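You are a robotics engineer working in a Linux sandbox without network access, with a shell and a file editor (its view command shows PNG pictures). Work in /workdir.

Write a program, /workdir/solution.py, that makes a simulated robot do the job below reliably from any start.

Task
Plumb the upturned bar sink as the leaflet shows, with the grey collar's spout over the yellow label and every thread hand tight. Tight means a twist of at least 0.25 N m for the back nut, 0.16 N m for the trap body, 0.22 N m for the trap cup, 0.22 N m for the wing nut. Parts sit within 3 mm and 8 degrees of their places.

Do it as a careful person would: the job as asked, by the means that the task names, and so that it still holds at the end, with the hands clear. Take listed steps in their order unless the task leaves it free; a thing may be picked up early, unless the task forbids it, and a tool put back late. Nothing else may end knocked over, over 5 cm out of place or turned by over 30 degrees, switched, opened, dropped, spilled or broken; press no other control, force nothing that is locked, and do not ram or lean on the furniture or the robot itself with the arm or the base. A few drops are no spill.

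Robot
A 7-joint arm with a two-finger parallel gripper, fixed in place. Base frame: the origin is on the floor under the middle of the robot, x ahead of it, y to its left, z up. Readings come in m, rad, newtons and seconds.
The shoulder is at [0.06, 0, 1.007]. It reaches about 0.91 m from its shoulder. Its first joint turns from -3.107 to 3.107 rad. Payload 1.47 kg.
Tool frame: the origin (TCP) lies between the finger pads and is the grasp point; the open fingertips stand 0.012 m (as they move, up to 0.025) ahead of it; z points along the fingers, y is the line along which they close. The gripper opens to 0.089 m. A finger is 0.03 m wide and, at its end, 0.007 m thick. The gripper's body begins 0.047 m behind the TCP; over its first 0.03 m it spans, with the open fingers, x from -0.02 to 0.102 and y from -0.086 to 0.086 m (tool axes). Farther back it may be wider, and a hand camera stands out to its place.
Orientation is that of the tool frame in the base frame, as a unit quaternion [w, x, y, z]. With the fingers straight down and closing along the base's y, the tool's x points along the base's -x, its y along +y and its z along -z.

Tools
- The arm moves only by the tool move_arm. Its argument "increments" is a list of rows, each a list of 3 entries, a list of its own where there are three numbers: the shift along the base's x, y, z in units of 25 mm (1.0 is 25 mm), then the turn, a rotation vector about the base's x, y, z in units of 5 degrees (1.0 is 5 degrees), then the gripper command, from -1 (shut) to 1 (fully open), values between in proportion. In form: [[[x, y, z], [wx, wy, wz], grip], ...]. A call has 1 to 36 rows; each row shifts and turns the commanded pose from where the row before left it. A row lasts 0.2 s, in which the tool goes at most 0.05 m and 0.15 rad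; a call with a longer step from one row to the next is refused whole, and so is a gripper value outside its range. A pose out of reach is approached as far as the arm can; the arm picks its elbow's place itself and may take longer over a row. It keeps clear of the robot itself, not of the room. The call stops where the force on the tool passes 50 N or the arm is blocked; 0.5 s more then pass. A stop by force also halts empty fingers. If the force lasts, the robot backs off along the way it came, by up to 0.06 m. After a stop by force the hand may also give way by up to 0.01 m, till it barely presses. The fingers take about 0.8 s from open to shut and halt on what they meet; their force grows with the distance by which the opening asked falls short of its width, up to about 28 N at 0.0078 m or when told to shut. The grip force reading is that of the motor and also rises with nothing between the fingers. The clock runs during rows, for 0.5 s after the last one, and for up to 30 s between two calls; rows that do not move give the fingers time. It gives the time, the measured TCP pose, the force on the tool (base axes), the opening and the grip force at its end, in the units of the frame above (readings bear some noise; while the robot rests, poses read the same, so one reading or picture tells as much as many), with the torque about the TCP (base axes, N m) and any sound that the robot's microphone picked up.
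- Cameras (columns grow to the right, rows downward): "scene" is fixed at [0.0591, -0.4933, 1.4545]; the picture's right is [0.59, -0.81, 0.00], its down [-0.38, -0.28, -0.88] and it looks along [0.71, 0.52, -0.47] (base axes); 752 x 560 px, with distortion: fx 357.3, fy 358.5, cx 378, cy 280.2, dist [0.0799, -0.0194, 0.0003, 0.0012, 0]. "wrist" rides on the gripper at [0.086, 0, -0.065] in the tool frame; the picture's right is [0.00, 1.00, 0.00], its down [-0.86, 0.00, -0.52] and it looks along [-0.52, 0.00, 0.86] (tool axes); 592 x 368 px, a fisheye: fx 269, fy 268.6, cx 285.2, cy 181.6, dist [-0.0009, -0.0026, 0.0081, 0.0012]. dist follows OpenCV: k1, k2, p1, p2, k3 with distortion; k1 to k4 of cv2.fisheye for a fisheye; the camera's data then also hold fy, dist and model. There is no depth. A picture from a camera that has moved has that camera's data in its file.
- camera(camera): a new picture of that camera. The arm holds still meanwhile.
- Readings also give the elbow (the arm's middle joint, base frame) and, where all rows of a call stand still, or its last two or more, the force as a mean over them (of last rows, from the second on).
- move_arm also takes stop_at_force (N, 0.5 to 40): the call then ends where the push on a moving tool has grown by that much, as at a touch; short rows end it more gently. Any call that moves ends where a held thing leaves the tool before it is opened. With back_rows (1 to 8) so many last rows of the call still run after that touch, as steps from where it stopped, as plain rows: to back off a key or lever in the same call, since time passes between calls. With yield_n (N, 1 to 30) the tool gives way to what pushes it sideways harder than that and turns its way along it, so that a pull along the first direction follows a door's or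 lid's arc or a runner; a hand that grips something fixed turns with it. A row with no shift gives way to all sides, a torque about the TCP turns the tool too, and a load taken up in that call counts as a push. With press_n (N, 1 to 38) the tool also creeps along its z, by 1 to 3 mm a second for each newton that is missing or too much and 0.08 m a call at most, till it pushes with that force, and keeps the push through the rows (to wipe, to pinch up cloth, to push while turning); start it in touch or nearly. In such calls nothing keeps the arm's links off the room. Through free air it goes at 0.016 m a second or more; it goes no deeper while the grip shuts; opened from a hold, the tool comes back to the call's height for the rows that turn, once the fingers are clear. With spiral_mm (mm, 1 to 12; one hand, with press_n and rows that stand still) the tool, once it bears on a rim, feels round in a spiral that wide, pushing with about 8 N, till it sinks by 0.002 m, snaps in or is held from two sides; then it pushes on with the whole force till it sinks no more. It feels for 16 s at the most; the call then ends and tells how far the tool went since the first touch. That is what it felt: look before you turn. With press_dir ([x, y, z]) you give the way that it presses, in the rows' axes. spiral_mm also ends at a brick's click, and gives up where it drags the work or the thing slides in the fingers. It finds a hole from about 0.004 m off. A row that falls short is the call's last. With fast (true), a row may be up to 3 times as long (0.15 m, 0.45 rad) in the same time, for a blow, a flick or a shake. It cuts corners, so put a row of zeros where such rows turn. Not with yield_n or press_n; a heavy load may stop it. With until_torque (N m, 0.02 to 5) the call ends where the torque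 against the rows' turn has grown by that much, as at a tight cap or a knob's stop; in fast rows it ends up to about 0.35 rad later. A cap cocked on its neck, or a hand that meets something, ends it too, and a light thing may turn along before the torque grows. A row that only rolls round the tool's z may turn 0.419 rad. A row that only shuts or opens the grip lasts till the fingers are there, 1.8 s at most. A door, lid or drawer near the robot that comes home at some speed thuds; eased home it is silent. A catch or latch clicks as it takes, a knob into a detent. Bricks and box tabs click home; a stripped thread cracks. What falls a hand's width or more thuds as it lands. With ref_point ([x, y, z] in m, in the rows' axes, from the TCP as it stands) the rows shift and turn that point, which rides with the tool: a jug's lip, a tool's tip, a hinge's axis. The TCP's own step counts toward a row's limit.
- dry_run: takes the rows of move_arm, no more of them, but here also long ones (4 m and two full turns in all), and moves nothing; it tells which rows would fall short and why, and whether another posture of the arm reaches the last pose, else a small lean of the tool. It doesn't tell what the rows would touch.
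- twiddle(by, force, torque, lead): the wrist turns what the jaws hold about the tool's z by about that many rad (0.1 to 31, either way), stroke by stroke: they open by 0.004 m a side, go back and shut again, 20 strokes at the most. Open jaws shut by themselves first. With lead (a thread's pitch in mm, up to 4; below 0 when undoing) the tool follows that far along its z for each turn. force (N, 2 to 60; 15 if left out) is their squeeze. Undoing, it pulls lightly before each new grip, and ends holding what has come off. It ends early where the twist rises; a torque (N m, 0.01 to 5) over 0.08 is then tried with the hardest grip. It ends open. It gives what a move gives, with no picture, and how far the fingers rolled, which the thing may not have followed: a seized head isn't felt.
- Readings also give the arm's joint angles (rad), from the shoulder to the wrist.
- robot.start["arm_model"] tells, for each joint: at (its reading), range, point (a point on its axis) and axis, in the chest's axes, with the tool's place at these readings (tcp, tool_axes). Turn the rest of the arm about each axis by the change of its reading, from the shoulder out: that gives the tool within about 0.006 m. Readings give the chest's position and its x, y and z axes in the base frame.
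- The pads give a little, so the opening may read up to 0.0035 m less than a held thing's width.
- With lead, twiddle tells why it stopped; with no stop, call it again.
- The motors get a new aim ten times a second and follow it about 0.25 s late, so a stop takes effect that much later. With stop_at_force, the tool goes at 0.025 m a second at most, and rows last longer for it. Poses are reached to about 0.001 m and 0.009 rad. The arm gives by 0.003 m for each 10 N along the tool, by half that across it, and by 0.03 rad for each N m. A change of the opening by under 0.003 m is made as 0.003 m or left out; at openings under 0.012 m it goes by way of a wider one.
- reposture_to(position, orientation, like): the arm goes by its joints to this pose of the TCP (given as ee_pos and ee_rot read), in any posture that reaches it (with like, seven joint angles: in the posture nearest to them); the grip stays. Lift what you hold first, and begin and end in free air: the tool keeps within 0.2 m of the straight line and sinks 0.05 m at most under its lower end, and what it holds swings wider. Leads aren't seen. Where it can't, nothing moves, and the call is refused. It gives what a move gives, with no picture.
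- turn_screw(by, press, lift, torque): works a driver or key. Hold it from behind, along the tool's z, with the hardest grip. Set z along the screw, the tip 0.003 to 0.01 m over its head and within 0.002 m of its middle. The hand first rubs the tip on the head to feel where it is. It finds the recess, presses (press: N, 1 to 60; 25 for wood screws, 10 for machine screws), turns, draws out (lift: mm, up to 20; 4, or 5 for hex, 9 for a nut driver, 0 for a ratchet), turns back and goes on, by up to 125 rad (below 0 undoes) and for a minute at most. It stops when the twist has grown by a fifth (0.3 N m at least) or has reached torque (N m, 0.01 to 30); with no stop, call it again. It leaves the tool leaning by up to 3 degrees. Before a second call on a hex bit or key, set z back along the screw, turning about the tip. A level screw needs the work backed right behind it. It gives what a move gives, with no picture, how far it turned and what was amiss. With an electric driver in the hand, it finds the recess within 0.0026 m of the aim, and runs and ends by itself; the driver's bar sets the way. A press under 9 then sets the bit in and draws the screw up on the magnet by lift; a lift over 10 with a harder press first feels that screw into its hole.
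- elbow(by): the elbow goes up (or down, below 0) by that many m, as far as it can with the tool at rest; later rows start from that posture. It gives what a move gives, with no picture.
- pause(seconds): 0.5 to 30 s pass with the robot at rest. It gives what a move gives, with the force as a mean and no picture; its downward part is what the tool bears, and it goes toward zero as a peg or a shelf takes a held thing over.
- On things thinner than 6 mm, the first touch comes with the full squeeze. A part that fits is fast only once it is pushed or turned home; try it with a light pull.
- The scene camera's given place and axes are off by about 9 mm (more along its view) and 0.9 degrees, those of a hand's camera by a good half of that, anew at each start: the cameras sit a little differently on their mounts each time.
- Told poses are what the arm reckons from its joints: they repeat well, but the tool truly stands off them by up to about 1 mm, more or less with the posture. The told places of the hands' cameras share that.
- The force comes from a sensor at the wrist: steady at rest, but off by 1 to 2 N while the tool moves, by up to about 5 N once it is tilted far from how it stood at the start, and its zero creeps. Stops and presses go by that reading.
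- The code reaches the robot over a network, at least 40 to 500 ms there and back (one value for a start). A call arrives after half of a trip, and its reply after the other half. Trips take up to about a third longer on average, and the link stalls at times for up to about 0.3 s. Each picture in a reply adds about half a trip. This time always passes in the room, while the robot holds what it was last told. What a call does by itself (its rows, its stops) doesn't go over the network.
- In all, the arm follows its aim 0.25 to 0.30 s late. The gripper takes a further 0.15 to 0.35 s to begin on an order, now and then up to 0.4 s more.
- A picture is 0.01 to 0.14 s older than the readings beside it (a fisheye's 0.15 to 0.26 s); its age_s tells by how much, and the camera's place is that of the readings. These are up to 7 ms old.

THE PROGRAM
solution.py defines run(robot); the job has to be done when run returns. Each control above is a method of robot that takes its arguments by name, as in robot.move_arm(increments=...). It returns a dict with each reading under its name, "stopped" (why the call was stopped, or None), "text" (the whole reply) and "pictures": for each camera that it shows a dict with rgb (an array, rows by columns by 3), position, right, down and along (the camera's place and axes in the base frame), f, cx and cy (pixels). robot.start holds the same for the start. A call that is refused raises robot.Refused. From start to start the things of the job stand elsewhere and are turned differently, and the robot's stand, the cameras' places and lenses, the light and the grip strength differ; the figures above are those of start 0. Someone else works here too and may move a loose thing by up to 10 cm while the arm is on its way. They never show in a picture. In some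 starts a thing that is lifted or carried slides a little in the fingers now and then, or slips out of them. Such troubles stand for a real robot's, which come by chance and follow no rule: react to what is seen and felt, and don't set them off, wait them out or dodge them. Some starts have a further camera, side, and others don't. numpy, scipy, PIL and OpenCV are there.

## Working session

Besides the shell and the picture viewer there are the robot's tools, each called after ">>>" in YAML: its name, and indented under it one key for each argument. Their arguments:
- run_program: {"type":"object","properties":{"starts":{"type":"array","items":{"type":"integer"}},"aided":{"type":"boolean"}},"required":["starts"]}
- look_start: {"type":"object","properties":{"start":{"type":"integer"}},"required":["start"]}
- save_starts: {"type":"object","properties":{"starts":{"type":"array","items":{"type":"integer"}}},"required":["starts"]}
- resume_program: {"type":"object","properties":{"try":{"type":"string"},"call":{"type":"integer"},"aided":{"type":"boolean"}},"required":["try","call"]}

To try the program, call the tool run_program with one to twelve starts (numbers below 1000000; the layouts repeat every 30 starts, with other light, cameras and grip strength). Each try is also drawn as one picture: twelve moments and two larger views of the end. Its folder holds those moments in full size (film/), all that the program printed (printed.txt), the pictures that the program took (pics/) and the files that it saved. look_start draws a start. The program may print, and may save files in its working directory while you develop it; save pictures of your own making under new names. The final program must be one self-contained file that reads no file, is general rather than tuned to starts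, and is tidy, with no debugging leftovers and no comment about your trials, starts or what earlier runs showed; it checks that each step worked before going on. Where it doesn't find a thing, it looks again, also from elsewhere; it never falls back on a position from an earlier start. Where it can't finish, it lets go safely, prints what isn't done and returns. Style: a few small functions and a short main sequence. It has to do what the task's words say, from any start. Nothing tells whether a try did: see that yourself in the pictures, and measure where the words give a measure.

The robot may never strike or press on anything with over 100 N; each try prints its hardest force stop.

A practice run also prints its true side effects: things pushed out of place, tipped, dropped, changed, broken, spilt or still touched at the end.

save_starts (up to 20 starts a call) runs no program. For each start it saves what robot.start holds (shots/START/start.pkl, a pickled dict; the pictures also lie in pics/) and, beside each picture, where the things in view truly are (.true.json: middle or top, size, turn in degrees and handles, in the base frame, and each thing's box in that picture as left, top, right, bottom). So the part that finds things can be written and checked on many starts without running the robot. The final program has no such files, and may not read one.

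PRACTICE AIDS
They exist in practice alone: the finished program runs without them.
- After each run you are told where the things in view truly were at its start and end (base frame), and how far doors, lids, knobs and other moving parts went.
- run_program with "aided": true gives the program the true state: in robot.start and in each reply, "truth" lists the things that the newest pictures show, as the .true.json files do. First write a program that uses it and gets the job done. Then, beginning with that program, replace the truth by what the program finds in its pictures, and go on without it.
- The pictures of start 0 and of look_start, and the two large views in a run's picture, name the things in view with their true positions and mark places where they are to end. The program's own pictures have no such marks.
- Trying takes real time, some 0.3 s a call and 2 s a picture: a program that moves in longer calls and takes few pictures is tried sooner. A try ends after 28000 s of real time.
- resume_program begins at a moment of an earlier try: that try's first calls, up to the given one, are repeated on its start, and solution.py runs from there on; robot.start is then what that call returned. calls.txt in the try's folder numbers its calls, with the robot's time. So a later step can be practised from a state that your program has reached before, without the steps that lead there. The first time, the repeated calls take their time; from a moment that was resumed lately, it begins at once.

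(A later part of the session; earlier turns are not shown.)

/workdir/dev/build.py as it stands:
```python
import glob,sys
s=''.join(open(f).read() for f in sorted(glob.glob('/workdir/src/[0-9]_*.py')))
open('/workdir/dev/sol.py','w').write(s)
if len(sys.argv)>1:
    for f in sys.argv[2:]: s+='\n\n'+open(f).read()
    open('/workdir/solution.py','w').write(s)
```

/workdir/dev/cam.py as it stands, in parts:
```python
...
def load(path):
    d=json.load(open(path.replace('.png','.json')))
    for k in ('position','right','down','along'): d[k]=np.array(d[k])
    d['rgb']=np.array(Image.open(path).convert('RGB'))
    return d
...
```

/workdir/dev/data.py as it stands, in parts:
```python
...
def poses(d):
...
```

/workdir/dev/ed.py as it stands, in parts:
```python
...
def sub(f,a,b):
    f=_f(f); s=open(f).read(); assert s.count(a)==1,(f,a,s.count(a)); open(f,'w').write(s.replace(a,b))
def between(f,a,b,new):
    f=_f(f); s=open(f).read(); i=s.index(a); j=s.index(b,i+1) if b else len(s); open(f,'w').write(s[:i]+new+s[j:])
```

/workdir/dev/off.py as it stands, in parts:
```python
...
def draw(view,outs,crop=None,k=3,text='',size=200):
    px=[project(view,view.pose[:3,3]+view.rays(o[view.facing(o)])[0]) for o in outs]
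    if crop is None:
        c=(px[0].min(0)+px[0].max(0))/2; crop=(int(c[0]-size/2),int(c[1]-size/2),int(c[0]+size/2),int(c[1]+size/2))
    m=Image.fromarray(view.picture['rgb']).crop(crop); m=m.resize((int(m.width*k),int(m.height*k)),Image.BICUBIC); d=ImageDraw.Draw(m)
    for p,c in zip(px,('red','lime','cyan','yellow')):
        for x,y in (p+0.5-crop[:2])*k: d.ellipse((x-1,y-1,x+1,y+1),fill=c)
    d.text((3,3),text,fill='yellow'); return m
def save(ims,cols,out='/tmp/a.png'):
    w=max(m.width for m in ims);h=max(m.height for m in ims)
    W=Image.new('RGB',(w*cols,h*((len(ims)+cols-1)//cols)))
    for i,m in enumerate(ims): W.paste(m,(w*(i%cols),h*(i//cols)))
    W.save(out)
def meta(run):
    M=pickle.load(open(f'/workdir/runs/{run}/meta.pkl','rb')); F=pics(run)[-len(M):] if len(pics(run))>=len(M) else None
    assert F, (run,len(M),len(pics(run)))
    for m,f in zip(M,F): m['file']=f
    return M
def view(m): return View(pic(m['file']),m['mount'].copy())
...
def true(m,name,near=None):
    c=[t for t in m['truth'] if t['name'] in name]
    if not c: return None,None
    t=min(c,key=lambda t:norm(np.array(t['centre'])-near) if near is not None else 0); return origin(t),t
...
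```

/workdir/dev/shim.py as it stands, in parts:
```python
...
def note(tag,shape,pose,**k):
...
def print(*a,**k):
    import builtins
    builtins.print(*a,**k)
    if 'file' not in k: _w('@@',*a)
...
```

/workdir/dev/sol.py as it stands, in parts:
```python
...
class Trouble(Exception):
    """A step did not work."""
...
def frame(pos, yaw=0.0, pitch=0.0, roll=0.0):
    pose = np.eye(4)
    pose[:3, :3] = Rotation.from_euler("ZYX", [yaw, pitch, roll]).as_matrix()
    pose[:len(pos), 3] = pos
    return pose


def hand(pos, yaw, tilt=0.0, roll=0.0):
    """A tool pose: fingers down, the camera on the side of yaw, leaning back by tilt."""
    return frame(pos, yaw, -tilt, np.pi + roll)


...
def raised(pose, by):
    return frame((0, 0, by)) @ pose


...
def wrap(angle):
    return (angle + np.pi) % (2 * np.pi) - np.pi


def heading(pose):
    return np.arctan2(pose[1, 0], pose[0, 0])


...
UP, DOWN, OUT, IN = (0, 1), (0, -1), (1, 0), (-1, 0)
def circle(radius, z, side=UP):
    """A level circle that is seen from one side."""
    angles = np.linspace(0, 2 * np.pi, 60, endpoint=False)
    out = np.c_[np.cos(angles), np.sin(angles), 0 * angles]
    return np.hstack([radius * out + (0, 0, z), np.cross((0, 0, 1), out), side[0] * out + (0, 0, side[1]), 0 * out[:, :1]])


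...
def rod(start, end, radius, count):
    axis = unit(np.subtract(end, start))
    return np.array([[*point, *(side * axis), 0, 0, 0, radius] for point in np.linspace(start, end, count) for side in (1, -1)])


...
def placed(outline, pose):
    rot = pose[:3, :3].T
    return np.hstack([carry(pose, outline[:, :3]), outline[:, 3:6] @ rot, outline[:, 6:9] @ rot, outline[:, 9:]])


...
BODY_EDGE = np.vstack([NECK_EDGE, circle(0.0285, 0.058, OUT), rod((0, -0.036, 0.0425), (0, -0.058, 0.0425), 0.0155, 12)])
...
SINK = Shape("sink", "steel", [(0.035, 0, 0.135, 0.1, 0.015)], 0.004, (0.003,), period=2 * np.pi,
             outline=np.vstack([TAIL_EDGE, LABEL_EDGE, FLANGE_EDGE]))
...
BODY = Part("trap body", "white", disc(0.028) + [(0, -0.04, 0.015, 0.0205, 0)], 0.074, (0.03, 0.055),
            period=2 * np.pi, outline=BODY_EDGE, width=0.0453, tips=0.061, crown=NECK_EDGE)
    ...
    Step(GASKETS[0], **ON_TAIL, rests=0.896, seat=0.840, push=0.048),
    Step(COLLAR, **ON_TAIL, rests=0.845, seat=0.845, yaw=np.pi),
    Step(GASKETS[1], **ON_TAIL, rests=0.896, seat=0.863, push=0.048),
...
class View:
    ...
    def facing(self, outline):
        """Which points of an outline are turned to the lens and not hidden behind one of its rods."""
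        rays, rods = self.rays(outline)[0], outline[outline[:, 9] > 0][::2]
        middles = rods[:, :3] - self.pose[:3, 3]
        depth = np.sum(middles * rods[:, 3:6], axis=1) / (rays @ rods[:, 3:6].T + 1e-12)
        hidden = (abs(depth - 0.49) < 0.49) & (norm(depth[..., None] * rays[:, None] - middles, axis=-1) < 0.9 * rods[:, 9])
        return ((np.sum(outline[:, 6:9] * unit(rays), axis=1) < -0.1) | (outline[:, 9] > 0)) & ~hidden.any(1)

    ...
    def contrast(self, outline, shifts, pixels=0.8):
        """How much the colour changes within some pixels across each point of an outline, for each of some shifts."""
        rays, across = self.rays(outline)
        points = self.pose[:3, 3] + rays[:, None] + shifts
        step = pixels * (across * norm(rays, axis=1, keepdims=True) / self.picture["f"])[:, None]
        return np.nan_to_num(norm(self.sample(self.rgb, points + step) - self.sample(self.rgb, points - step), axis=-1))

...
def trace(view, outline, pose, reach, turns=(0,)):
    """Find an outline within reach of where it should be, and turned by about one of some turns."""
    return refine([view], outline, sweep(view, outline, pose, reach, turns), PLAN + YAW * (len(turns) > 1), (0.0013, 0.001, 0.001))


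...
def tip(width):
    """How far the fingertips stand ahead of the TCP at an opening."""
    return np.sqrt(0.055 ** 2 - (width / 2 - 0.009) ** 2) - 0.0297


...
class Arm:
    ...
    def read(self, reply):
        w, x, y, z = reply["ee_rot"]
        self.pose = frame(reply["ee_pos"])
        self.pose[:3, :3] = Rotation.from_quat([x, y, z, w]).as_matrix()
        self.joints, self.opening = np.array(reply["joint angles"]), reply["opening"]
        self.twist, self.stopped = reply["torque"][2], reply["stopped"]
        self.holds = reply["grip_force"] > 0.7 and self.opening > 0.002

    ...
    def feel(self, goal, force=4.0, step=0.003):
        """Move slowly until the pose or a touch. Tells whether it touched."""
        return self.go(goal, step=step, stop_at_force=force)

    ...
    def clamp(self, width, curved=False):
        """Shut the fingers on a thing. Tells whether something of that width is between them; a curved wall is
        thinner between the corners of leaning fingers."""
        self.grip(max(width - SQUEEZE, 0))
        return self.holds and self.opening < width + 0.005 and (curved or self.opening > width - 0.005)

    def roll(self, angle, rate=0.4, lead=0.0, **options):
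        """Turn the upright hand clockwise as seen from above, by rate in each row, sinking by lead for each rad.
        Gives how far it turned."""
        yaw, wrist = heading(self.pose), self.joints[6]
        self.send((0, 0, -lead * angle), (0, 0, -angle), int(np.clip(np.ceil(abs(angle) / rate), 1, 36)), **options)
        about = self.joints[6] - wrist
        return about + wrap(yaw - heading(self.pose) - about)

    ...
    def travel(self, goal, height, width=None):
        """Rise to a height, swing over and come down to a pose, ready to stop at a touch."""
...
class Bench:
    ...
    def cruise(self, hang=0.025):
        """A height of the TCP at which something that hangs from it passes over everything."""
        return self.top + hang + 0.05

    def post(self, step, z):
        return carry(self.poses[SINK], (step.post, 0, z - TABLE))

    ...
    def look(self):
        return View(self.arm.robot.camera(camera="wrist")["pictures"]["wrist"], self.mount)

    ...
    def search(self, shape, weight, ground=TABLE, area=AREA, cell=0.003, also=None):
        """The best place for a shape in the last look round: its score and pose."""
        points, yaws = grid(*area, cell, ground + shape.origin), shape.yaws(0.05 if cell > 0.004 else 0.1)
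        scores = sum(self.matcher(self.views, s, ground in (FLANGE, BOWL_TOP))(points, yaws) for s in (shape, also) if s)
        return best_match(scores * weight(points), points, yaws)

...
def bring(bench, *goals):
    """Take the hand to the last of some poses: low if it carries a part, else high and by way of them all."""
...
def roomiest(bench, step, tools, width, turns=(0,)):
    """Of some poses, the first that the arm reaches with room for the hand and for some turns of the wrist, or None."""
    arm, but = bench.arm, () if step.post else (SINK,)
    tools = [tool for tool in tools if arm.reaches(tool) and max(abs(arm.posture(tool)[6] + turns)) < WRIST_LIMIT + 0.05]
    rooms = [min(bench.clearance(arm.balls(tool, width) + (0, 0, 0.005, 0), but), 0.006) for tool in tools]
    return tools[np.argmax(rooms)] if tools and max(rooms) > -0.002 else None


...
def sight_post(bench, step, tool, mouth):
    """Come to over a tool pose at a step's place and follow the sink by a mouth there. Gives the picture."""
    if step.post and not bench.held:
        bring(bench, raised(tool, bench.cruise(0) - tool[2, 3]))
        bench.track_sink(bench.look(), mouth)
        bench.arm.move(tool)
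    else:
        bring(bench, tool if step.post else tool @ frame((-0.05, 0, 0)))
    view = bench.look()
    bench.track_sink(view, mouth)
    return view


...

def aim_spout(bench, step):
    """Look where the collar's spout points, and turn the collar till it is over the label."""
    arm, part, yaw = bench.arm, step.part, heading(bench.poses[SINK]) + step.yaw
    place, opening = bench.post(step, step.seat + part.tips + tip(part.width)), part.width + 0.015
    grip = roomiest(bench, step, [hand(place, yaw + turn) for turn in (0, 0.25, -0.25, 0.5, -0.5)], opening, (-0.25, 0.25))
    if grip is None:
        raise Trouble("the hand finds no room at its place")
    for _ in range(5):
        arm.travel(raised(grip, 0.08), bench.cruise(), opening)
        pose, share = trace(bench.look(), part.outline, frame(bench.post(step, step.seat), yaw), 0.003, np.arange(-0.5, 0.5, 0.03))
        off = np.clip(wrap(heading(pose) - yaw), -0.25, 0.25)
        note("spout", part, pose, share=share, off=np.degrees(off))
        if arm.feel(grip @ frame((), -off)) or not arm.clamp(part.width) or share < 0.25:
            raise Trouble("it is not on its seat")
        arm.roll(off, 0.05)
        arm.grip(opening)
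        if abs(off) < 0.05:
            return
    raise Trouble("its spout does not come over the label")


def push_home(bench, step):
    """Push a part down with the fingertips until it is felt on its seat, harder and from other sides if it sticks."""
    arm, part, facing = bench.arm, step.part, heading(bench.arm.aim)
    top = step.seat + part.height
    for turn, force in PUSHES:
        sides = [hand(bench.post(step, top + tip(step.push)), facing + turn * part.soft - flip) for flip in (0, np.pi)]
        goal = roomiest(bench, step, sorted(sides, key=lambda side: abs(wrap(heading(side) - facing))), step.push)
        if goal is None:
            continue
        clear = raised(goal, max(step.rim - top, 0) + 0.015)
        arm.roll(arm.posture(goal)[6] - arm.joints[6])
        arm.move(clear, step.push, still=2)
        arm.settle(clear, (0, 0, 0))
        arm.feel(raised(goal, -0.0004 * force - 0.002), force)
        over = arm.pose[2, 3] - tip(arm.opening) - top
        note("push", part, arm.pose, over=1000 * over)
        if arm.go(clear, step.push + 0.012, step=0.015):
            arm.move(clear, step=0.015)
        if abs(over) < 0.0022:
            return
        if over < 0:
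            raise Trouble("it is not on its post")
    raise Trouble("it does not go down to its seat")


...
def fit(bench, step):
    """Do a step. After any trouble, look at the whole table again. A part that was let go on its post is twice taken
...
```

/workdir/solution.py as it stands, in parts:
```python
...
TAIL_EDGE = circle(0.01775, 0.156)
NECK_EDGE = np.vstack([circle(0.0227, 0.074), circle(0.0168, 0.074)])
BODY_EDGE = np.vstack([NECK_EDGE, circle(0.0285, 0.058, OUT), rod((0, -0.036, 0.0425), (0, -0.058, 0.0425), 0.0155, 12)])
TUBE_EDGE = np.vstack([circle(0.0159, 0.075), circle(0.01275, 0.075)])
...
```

```bash
cd /workdir/dev && cat show.py && ls ../runs/059_start347/pics | head -5 && cat t35.py | head -50; ls; cd /workdir; grep -h -B1 "## hold" runs/05[0-9]_*/log.txt | grep -v '^--' | python3 -c "
import sys,re,collections
import numpy as np
L=sys.stdin.read().split('\n')
D=collections.defaultdict(list)
for b,a in zip(L,L[1:]):
    if a.startswith('## hold') and b.startswith('## track') and 'ERR' in b:
        name=a[8:a.index('  at')]
        f=lambda s:np.array(re.search(r'ERR \[([^\]]*)\]',s).group(1).split(),float)
        D[name].append((np.hypot(*f(b)[:2]),float(re.search(r'share=([\d.]+)',b).group(1)),abs(float(b.split(']')[-1].split()[0]))))
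for k,v in D.items():
    v=np.array(v); print(k,len(v),'xy p50/p90/max',np.round(np.percentile(v[:,0],[50,90,100]),1),'share',np.round(np.percentile(abs(v[:,1]),[0,10,50]),2),'yaw',np.round(np.percentile(v[:,2],[50,90,100]),1))
"
```

```text
# show.py RUN size n1 n2 ... : wrist pictures by call number (centre crop if size<368)
from off import *
M={m['n']:m for m in meta(sys.argv[1])}; ims=[]; k=float(sys.argv[2])
for n in sys.argv[3:]:
    m=M[int(n)]; im=Image.open(m['file']).convert('RGB')
    if k>1: w=592/k/2;h=368/k/2; im=im.crop((296-w,190-h,296+w,190+h)).resize((592,368),Image.BICUBIC)
    ImageDraw.Draw(im).text((3,3),n+' '+m['who'],fill='yellow'); ims.append(im)
save(ims,min(len(ims),3 if len(ims)!=4 else 2))
000_scene.json
000_scene.png
000_side.json
000_side.png
000_wrist.json
# rings on the bowl top and flange: is there a hold?
from t6 import *
for s in map(int,sys.argv[1:]):
  for st in (STEPS[5],STEPS[8]):
    b=setup(s); arm=b.arm
    for e in STEPS[:STEPS.index(st)]:
        b.poses.pop(b.form(e.part),None); b.stack.append((e.plan,e.seat+e.part.height)); b.top=max(b.top,e.rests+e.part.height)
    o=[]
    for a in np.arange(0,6.2,np.pi/6):
        p=carry(b.poses[SINK],(0.057*np.cos(a),0.057*np.sin(a),0.1)); b.poses[st.part]=frame(p)
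        try: h,tool=choose_hold(b,st,st.part)
        except Trouble: o.append('NO'); continue
        o.append(f"{np.degrees(np.arcsin(tool[2,0])):.0f}/{1000*b.clearance(arm.balls(tool,h.opening),(st.part,),BOWL_TOP):.0f}")
    print(s,st.part.name[:5],*o,flush=True)
ba.py
base.py
build.py
cal.pkl
cam.py
d1.npy
d1b.npy
data.py
disc.pkl
drops.py
drops2.py
drops3.py
drops4.py
ed.py
exp.py
first3.py
head.py
kin.py
lay.py
leaf.py
lg.py
m2.py
m3.py
meas.py
off.py
p.py
par.py
pops.py
pops2.py
q.py
sheet.py
shim.py
show.py
slips.py
sol.py
start1.py
sum.py
t.py
t1.py
t10.py
t11.py
t12.py
t13.py
t14.py
t15.py
t16.py
t17.py
t18.py
t19.py
t2.py
t20.py
t21.py
t22.py
t23.py
t23b.py
t24.py
t25.py
t26.py
t27.py
t28.py
t29.py
t3.py
t30.py
t31.py
t32.py
t33.py
t34.py
t35.py
t4.py
t5.py
t6.py
t7.py
t8.py
t9.py
tab.py
tables.pkl
turns.py
v0.py
v1.py
vis.py
wing.pkl
x1.py
blue washer 48 xy p50/p90/max [0.7 1.3 1.5] share [0.46 0.53 0.59] yaw [0.3 0.5 0.8]
clamp disc 45 xy p50/p90/max [0.7 1.4 1.8] share [0.44 0.51 0.59] yaw [0.3 0.5 0.8]
wing nut 44 xy p50/p90/max [0.8 1.3 2. ] share [0.28 0.33 0.37] yaw [0.2 0.5 0.6]
lower black gasket 35 xy p50/p90/max [0.6 1.  1.3] share [0.98 1.   1.  ] yaw [0.3 0.6 0.8]
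overflow collar 35 xy p50/p90/max [0.6 1.1 1.2] share [0.73 0.79 0.97] yaw [0.3 0.5 0.7]
upper black gasket 36 xy p50/p90/max [0.6 0.9 1.4] share [1. 1. 1.] yaw [0.3 0.6 0.8]
back nut 34 xy p50/p90/max [0.6 0.9 1.4] share [0.98 1.   1.  ] yaw [0.2 0.6 0.8]
trap body 34 xy p50/p90/max [0.6 1.2 5.5] share [0.43 0.66 0.81] yaw [0.2 0.6 3.8]
red seal 35 xy p50/p90/max [0.6 1.  1.2] share [0.51 0.6  0.65] yaw [0.3 0.7 1.1]
dip tube 33 xy p50/p90/max [0.6 1.  1.3] share [0.86 0.92 0.97] yaw [0.3 0.7 0.8]
trap cup 33 xy p50/p90/max [0.7 1.2 1.5] share [0.63 0.68 0.76] yaw [0.2 0.7 1.2]
```

```bash
cd /workdir/dev && cat off.py && python3 show.py 059_start347 1 541 556 && cp /tmp/a.png /tmp/b.png && python3 show.py 059_start351 1 596 612 && python3 -c "
from PIL import Image
a=Image.open('/tmp/a.png');b=Image.open('/tmp/b.png');c=Image.new('RGB',(a.width,a.height*2));c.paste(b,(0,0));c.paste(a,(0,a.height));c.save('/tmp/a.png')"
```

```text
# offline access to the pictures of a run
import sys,glob,json,pickle,os
sys.path.insert(0,'/workdir/dev')
from sol import *
import sol
from PIL import Image,ImageDraw
sol.note=lambda *a,**k:None
def pic(f):
    d=json.load(open(f[:-3]+'json')); d['rgb']=np.array(Image.open(f).convert('RGB')); return d
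def pics(run): return [f for f in sorted(glob.glob(f'/workdir/runs/{run}/pics/*_wrist.png'),key=lambda f:int(os.path.basename(f).split('_')[0])) if '/000_' not in f]
def project(view,points):
    seen,l=carry(inv(view.pose),points),view.picture
    r=np.hypot(seen[...,0],seen[...,1])+1e-9; a=np.arctan2(r,seen[...,2]); s=a*np.polyval([*l['dist'][::-1],1.0],a**2)/r
    return np.c_[l['f']*s*seen[...,0]+l['cx'],l['fy']*s*seen[...,1]+l['cy']]
def draw(view,outs,crop=None,k=3,text='',size=200):
    px=[project(view,view.pose[:3,3]+view.rays(o[view.facing(o)])[0]) for o in outs]
    if crop is None:
        c=(px[0].min(0)+px[0].max(0))/2; crop=(int(c[0]-size/2),int(c[1]-size/2),int(c[0]+size/2),int(c[1]+size/2))
    m=Image.fromarray(view.picture['rgb']).crop(crop); m=m.resize((int(m.width*k),int(m.height*k)),Image.BICUBIC); d=ImageDraw.Draw(m)
    for p,c in zip(px,('red','lime','cyan','yellow')):
        for x,y in (p+0.5-crop[:2])*k: d.ellipse((x-1,y-1,x+1,y+1),fill=c)
    d.text((3,3),text,fill='yellow'); return m
def save(ims,cols,out='/tmp/a.png'):
    w=max(m.width for m in ims);h=max(m.height for m in ims)
    W=Image.new('RGB',(w*cols,h*((len(ims)+cols-1)//cols)))
    for i,m in enumerate(ims): W.paste(m,(w*(i%cols),h*(i//cols)))
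    W.save(out)
def meta(run):
    M=pickle.load(open(f'/workdir/runs/{run}/meta.pkl','rb')); F=pics(run)[-len(M):] if len(pics(run))>=len(M) else None
    assert F, (run,len(M),len(pics(run)))
    for m,f in zip(M,F): m['file']=f
    return M
def view(m): return View(pic(m['file']),m['mount'].copy())
def origin(t):
    c=np.array(t['centre'],float); y=np.radians(t['yaw']); u=np.array([np.cos(y),np.sin(y),0]); v=np.array([-u[1],u[0],0])
    if t['name']=='bar sink': return frame(c-0.035*u-(0,0,0.078),y)
    if t['name']=='overflow collar': return frame(c+0.014*u-(0,0,0.009),y+np.pi)
    if t['name']=='trap body': return frame(c-0.016*u-0.037*v+(0,0,0.003),y+np.pi/2) if t['tilt']>45 else frame(c-0.016*v-(0,0,0.037),y+np.pi)
    return frame(c-(0,0,t['size'][2]/2),y)
def true(m,name,near=None):
    c=[t for t in m['truth'] if t['name'] in name]
    if not c: return None,None
    t=min(c,key=lambda t:norm(np.array(t['centre'])-near) if near is not None else 0); return origin(t),t
def part_of(held):
    name,lying,_=held
    return LYING_BODY if lying else BODY if name=='trap body' else next(p for p in SEARCH_ORDER if p.name==name)
```

View /tmp/a.png

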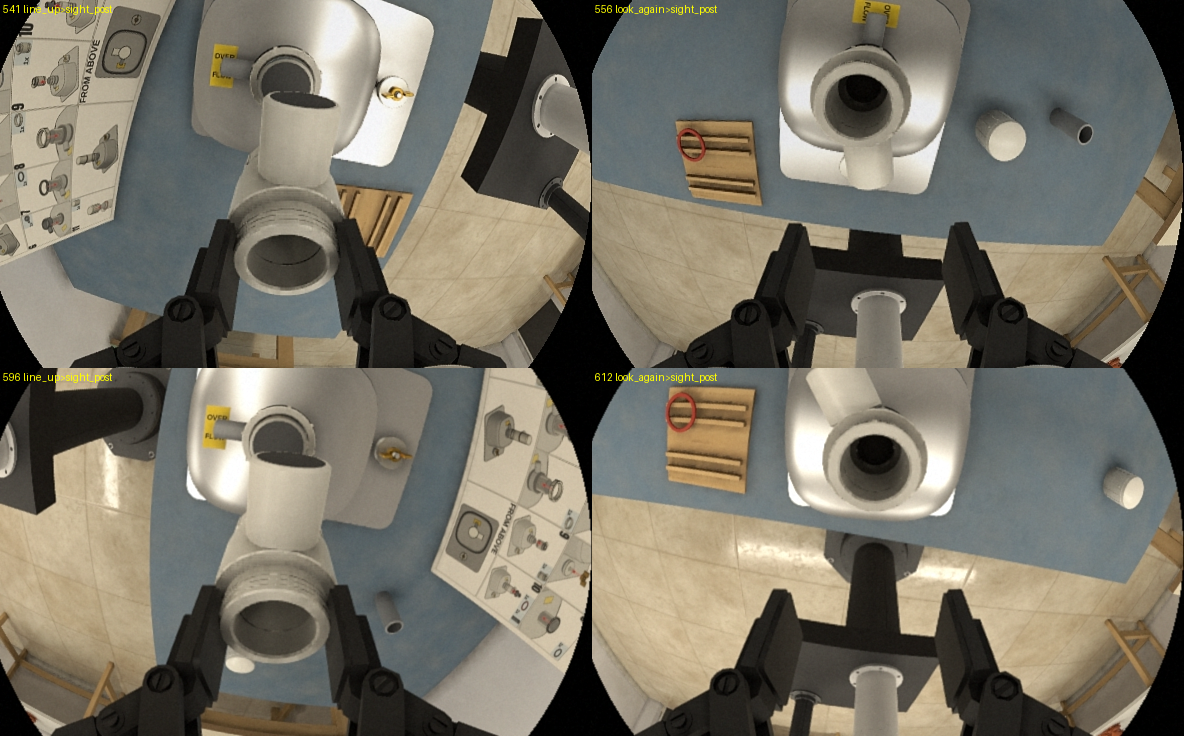

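```bash
cd /workdir/dev && cp -r ../src /tmp/src_059 && cat > p.py <<'EOF'
from ed import *
between('6_','def aim_spout','def push_home','''def aim_spout(bench, step):
    """Feel that the collar is on its seat, and turn it till its spout is seen over the label."""
    arm, part, yaw = bench.arm, step.part, heading(bench.poses[SINK]) + step.yaw
    place, opening = bench.post(step, step.seat + part.tips + tip(part.width)), part.width + 0.015
    grip = roomiest(bench, step, [hand(place, yaw + turn) for turn in (0, 0.25, -0.25, 0.5, -0.5)], opening, (-0.25, 0.25))
    if grip is None:
        raise Trouble("the hand finds no room at its place")
    for attempt in range(6):
        arm.travel(raised(grip, 0.08), bench.cruise(), opening)
        pose, share = trace(bench.look(), part.outline, frame(bench.post(step, step.seat), yaw), 0.003, np.arange(-0.5, 0.5, 0.03))
        off = np.clip(wrap(heading(pose) - yaw), -0.25, 0.25)
        note("spout", part, pose, share=share, off=np.degrees(off))
        if attempt and share >= 0.25 and abs(off) < 0.045:
            return
        if not attempt:
            grip = hand(place, heading(grip) + off)
        if share < 0.25 or arm.feel(grip) or not arm.clamp(part.width):
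            raise Trouble("it is not on its seat")
        arm.roll(off, 0.05)
        arm.grip(opening)
        grip = hand(place, heading(arm.pose))
    raise Trouble("its spout does not come over the label")


''')
sub('6_','''        bring(bench, tool if step.post else tool @ frame((-0.05, 0, 0)))
''','''        back = 0 if step.post else 0.068 if step.part is BODY and bench.held else 0.05     # to see past what is held
        bring(bench, tool @ frame((-back, 0, 0)))
''')
sub('1_','seat=0.845, yaw=np.pi)','seat=0.845, yaw=3.16)')
EOF
python3 p.py; cat ed.py; cd .. && python3 dev/build.py && cd dev && cat > t36.py <<'EOF'
# fit radius and height of the body's circles against the truth
from off import *
import glob
V=[]
for r in sorted(glob.glob('/workdir/runs/05[0-9]_*')):
    r=os.path.basename(r)
    try: M=meta(r)
    except Exception as e: continue
    for m in M:
        if not m['truth'] or m['mount'] is None: continue
        p,t=true(m,'trap body')
        if t is None or t['tilt']>0.5: continue
        kind='held' if m['held'] and m['held'][0]=='trap body' and 'sight_post' in m['who'] else 'locate' if 'hover' in m['who'] and norm(p[:2,3]-m['pose'][:2,3])<0.02 else 'again' if 'look_again' in m['who'] and p[2,3]>0.885 else None
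        if kind: V.append((kind,r,m,p))
print(len(V))
pickle.dump(V,open('/tmp/body.pkl','wb'))
for kind in('held','locate','again'):
    W=[(view(m),p) for k,r,m,p in V if k==kind]
    print(kind,len(W))
    for name,r0,z0,side in(('neck',0.0227,0.074,UP),('bore',0.0168,0.074,UP),('shoulder',0.0285,0.058,OUT)):
        R=np.arange(-3,4)*0.0003;Z=np.arange(-5,3)*0.0005
        S=np.zeros((len(R),len(Z)))
        for v,p in W:
            for i,dr in enumerate(R):
                o=placed(circle(r0+dr,z0,side),p); o=o[v.facing(o)]
                if len(o): S[i]+=np.sqrt(np.minimum(v.contrast(o,np.outer(Z,(0,0,1))),60)).mean(0)/len(W)
        i,j=np.unravel_index(S.argmax(),S.shape); print('  ',name,round(R[i]*1000,1),round(Z[j]*1000,1),S.max().round(2),S[3,5].round(2))
ims=[draw(view(m),[placed(BODY_EDGE,p)],k=2.4,text=r) for k,r,m,p in V if k=='held'][-6:]
save(ims,3)
EOF
python3 t36.py
```

```text
import glob
def _f(f): return glob.glob(f'/workdir/src/{f}*')[0] if not f.startswith(('src/','dev/')) else '/workdir/'+f
def sub(f,a,b):
    f=_f(f); s=open(f).read(); assert s.count(a)==1,(f,a,s.count(a)); open(f,'w').write(s.replace(a,b))
def between(f,a,b,new):
    f=_f(f); s=open(f).read(); i=s.index(a); j=s.index(b,i+1) if b else len(s); open(f,'w').write(s[:i]+new+s[j:])
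107
held 30
   neck -0.9 -0.5 5.22 3.94
   bore 0.0 -1.0 6.24 5.45
   shoulder -0.9 -0.5 5.65 4.96
locate 43
   neck -0.3 -0.5 6.79 6.44
   bore 0.0 -0.5 7.65 7.61
   shoulder 0.9 1.0 4.78 4.39
again 34
   neck -0.3 0.5 5.2 4.97
   bore -0.3 0.5 7.19 7.16
   shoulder -0.9 1.0 0.43 0.13
```

View /tmp/a.png

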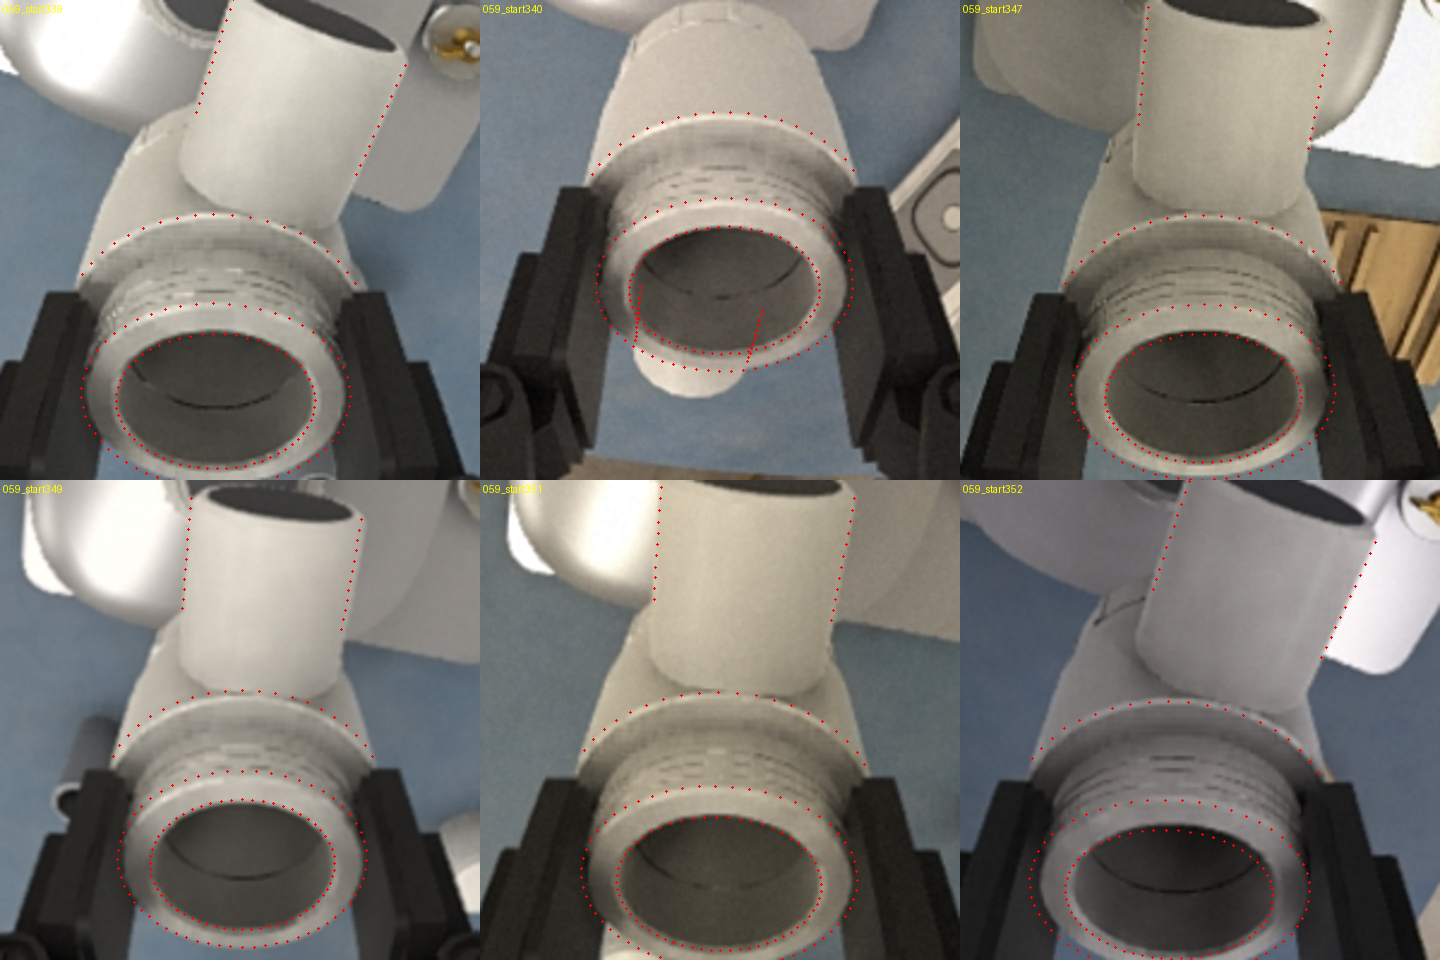

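```bash
cd /workdir/dev && cat > t37.py <<'EOF'
from off import *
V=pickle.load(open('/tmp/body.pkl','rb'))
def outl(rn,zn,rb,zb,rs,zs): return np.vstack([circle(rn,zn),circle(rb,zb),circle(rs,zs,OUT),rod((0,-0.036,0.0425),(0,-0.058,0.0425),0.0155,12)])
for P in [(0.0227,0.074,0.0168,0.074,0.0285,0.058),(0.0222,0.0735,0.0167,0.0735,0.028,0.0577),(0.022,0.0735,0.0167,0.0733,0.0277,0.0575),(0.0222,0.074,0.0166,0.074,0.028,0.058),(0.0222,0.0737,0.0166,0.0737,0.0278,0.0577)]:
    O=outl(*P); R=[];L=[];A=[]
    for k,r,m,p in V:
        v=view(m)
        if k=='held':
            taken=m['pose']@m['held'][2]
            fits=[trace(v,O,raised(taken,-s),0.004) for s in np.arange(-0.002,0.009,0.002)]
            pose,share=min(fits,key=lambda fit: norm((fit[0]-taken)[:2,3])+0.3*abs(fit[0]-taken)[2,3]-0.008*fit[1])
            e=1000*(pose-p)[:3,3]; R.append((norm(e[:2]),abs(pose-taken)[2,3]>0.001,share,e@m['pose'][:3,0]))
        elif k=='locate':
            pose,share=trace(v,O,p@frame((0.002,0.001)),0.007,np.arange(-0.15,0.16,0.03)); e=1000*(pose-p)[:3,3]; L.append((norm(e[:2]),0,share,e@m['pose'][:3,0]))
        else:
            pose,share=trace(v,O[:120],p@frame((0.002,0.001)),0.007); e=1000*(pose-p)[:3,3]; A.append((norm(e[:2]),0,share,e@m['pose'][:3,0]))
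    print(P)
    for n,X in(('held',R),('locate',L),('again',A)):
        X=np.array(X,float); print('   ',n,'err',np.percentile(X[:,0],[50,90,100]).round(1),'slid',X[:,1].sum(),'share',np.percentile(X[:,2],[0,50]).round(2),'bias x',X[:,3].mean().round(2))
EOF
python3 t37.py
```

```text
(0.0227, 0.074, 0.0168, 0.074, 0.0285, 0.058)
    held err [1.  1.7 2.2] slid 6.0 share [0.33 0.45] bias x 0.48
    locate err [0.7 1.1 1.8] slid 0.0 share [0.59 0.69] bias x 0.46
    again err [0.6 1.3 1.4] slid 0.0 share [0.48 0.58] bias x -0.31
(0.0222, 0.0735, 0.0167, 0.0735, 0.028, 0.0577)
    held err [0.8 1.2 2. ] slid 0.0 share [0.38 0.55] bias x 0.4
    locate err [0.5 1.  1.6] slid 0.0 share [0.66 0.76] bias x 0.11
    again err [0.7 1.2 1.5] slid 0.0 share [0.72 0.8 ] bias x -0.11
(0.022, 0.0735, 0.0167, 0.0733, 0.0277, 0.0575)
    held err [0.6 1.  1.9] slid 0.0 share [0.44 0.55] bias x 0.2
    locate err [0.4 0.9 1.6] slid 0.0 share [0.66 0.75] bias x 0.0
    again err [0.6 1.2 1.6] slid 0.0 share [0.57 0.68] bias x -0.16
(0.0222, 0.074, 0.0166, 0.074, 0.028, 0.058)
    held err [1.2 1.6 2.4] slid 0.0 share [0.39 0.54] bias x 1.03
    locate err [0.7 1.1 1.7] slid 0.0 share [0.63 0.76] bias x 0.46
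    again err [0.6 1.1 1.5] slid 0.0 share [0.72 0.82] bias x -0.0
(0.0222, 0.0737, 0.0166, 0.0737, 0.0278, 0.0577)
    held err [1.  1.4 2.2] slid 0.0 share [0.41 0.57] bias x 0.74
    locate err [0.5 1.  1.6] slid 0.0 share [0.62 0.75] bias x 0.25
    again err [0.7 1.2 1.5] slid 0.0 share [0.72 0.82] bias x -0.07
```

```bash
cd /workdir/dev && cat > p.py <<'EOF'
from ed import *
sub('1_','circle(0.0227, 0.074), circle(0.0168, 0.074)])','circle(0.0221, 0.0735), circle(0.0167, 0.0734)])')
sub('1_','circle(0.0285, 0.058, OUT), rod(','circle(0.0278, 0.0575, OUT), rod(')
EOF
python3 p.py; cat build.py; cd ..; python3 dev/build.py x; python3 -m pyflakes solution.py; grep -n "note" solution.py; wc solution.py; awk '{ if (length>130) c++ } END {print c}' solution.py; python3 dev/build.py x dev/shim.py
```

```text
import glob,sys
s=''.join(open(f).read() for f in sorted(glob.glob('/workdir/src/[0-9]_*.py')))
open('/workdir/dev/sol.py','w').write(s)
if len(sys.argv)>1:
    for f in sys.argv[2:]: s+='\n\n'+open(f).read()
    open('/workdir/solution.py','w').write(s)
803:        note("calibrated", SINK, self.poses[SINK], share=share)
869:        note("survey", form, pose, score=score, form=forms.index(form))
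913:        note("locate", form, pose, score=score, share=share, slant=np.degrees(slant_of(pose)), form=FORMS[part].index(form), all=[o[:2] for o in options])
923:        note("track", SINK, sink, share=share)
1135:    note("hold", hold.part, taken)
1138:    note("plan", hold.part, pose, share=share, shift=1000 * (inv(arm.pose) @ pose - hold.inside)[:3, 3])
1177:    note("way", SINK, goals[-1], low=[round(p[2, 3], 3) for p, _ in (way or [])], j=arm.joints)
1183:        note("way", SINK, goals[-1], j=arm.joints - arm.posture(goals[-1]))
1256:            note("rake", form, frame(place))
1381:    note("hook", step.part, arm.pose @ hold.inside)
1386:    note("hook", step.part, arm.pose @ hold.inside)
1429:        note("spout", part, pose, share=share, off=np.degrees(off))
1457:        note("push", part, arm.pose, over=1000 * over)
1502:        note("stroke", step.part, arm.pose, turned=bench.turned, twist=arm.twist - zero)
1511:    note("wings", part, seen)
1545:            note("stroke", step.part, arm.pose, turned=bench.turned, twist=arm.twist - zero)
1555:            note("stroke", step.part, arm.pose, turned=bench.turned, twist=arm.twist - zero, hub=wrap(2 * (heading(arm.pose) - entry + HUB_SECTOR)) / 2)
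1613:            note("fitted", step.part, None)
 1635 10614 83506 solution.py
14
python3.13: No module named pyflakes
```

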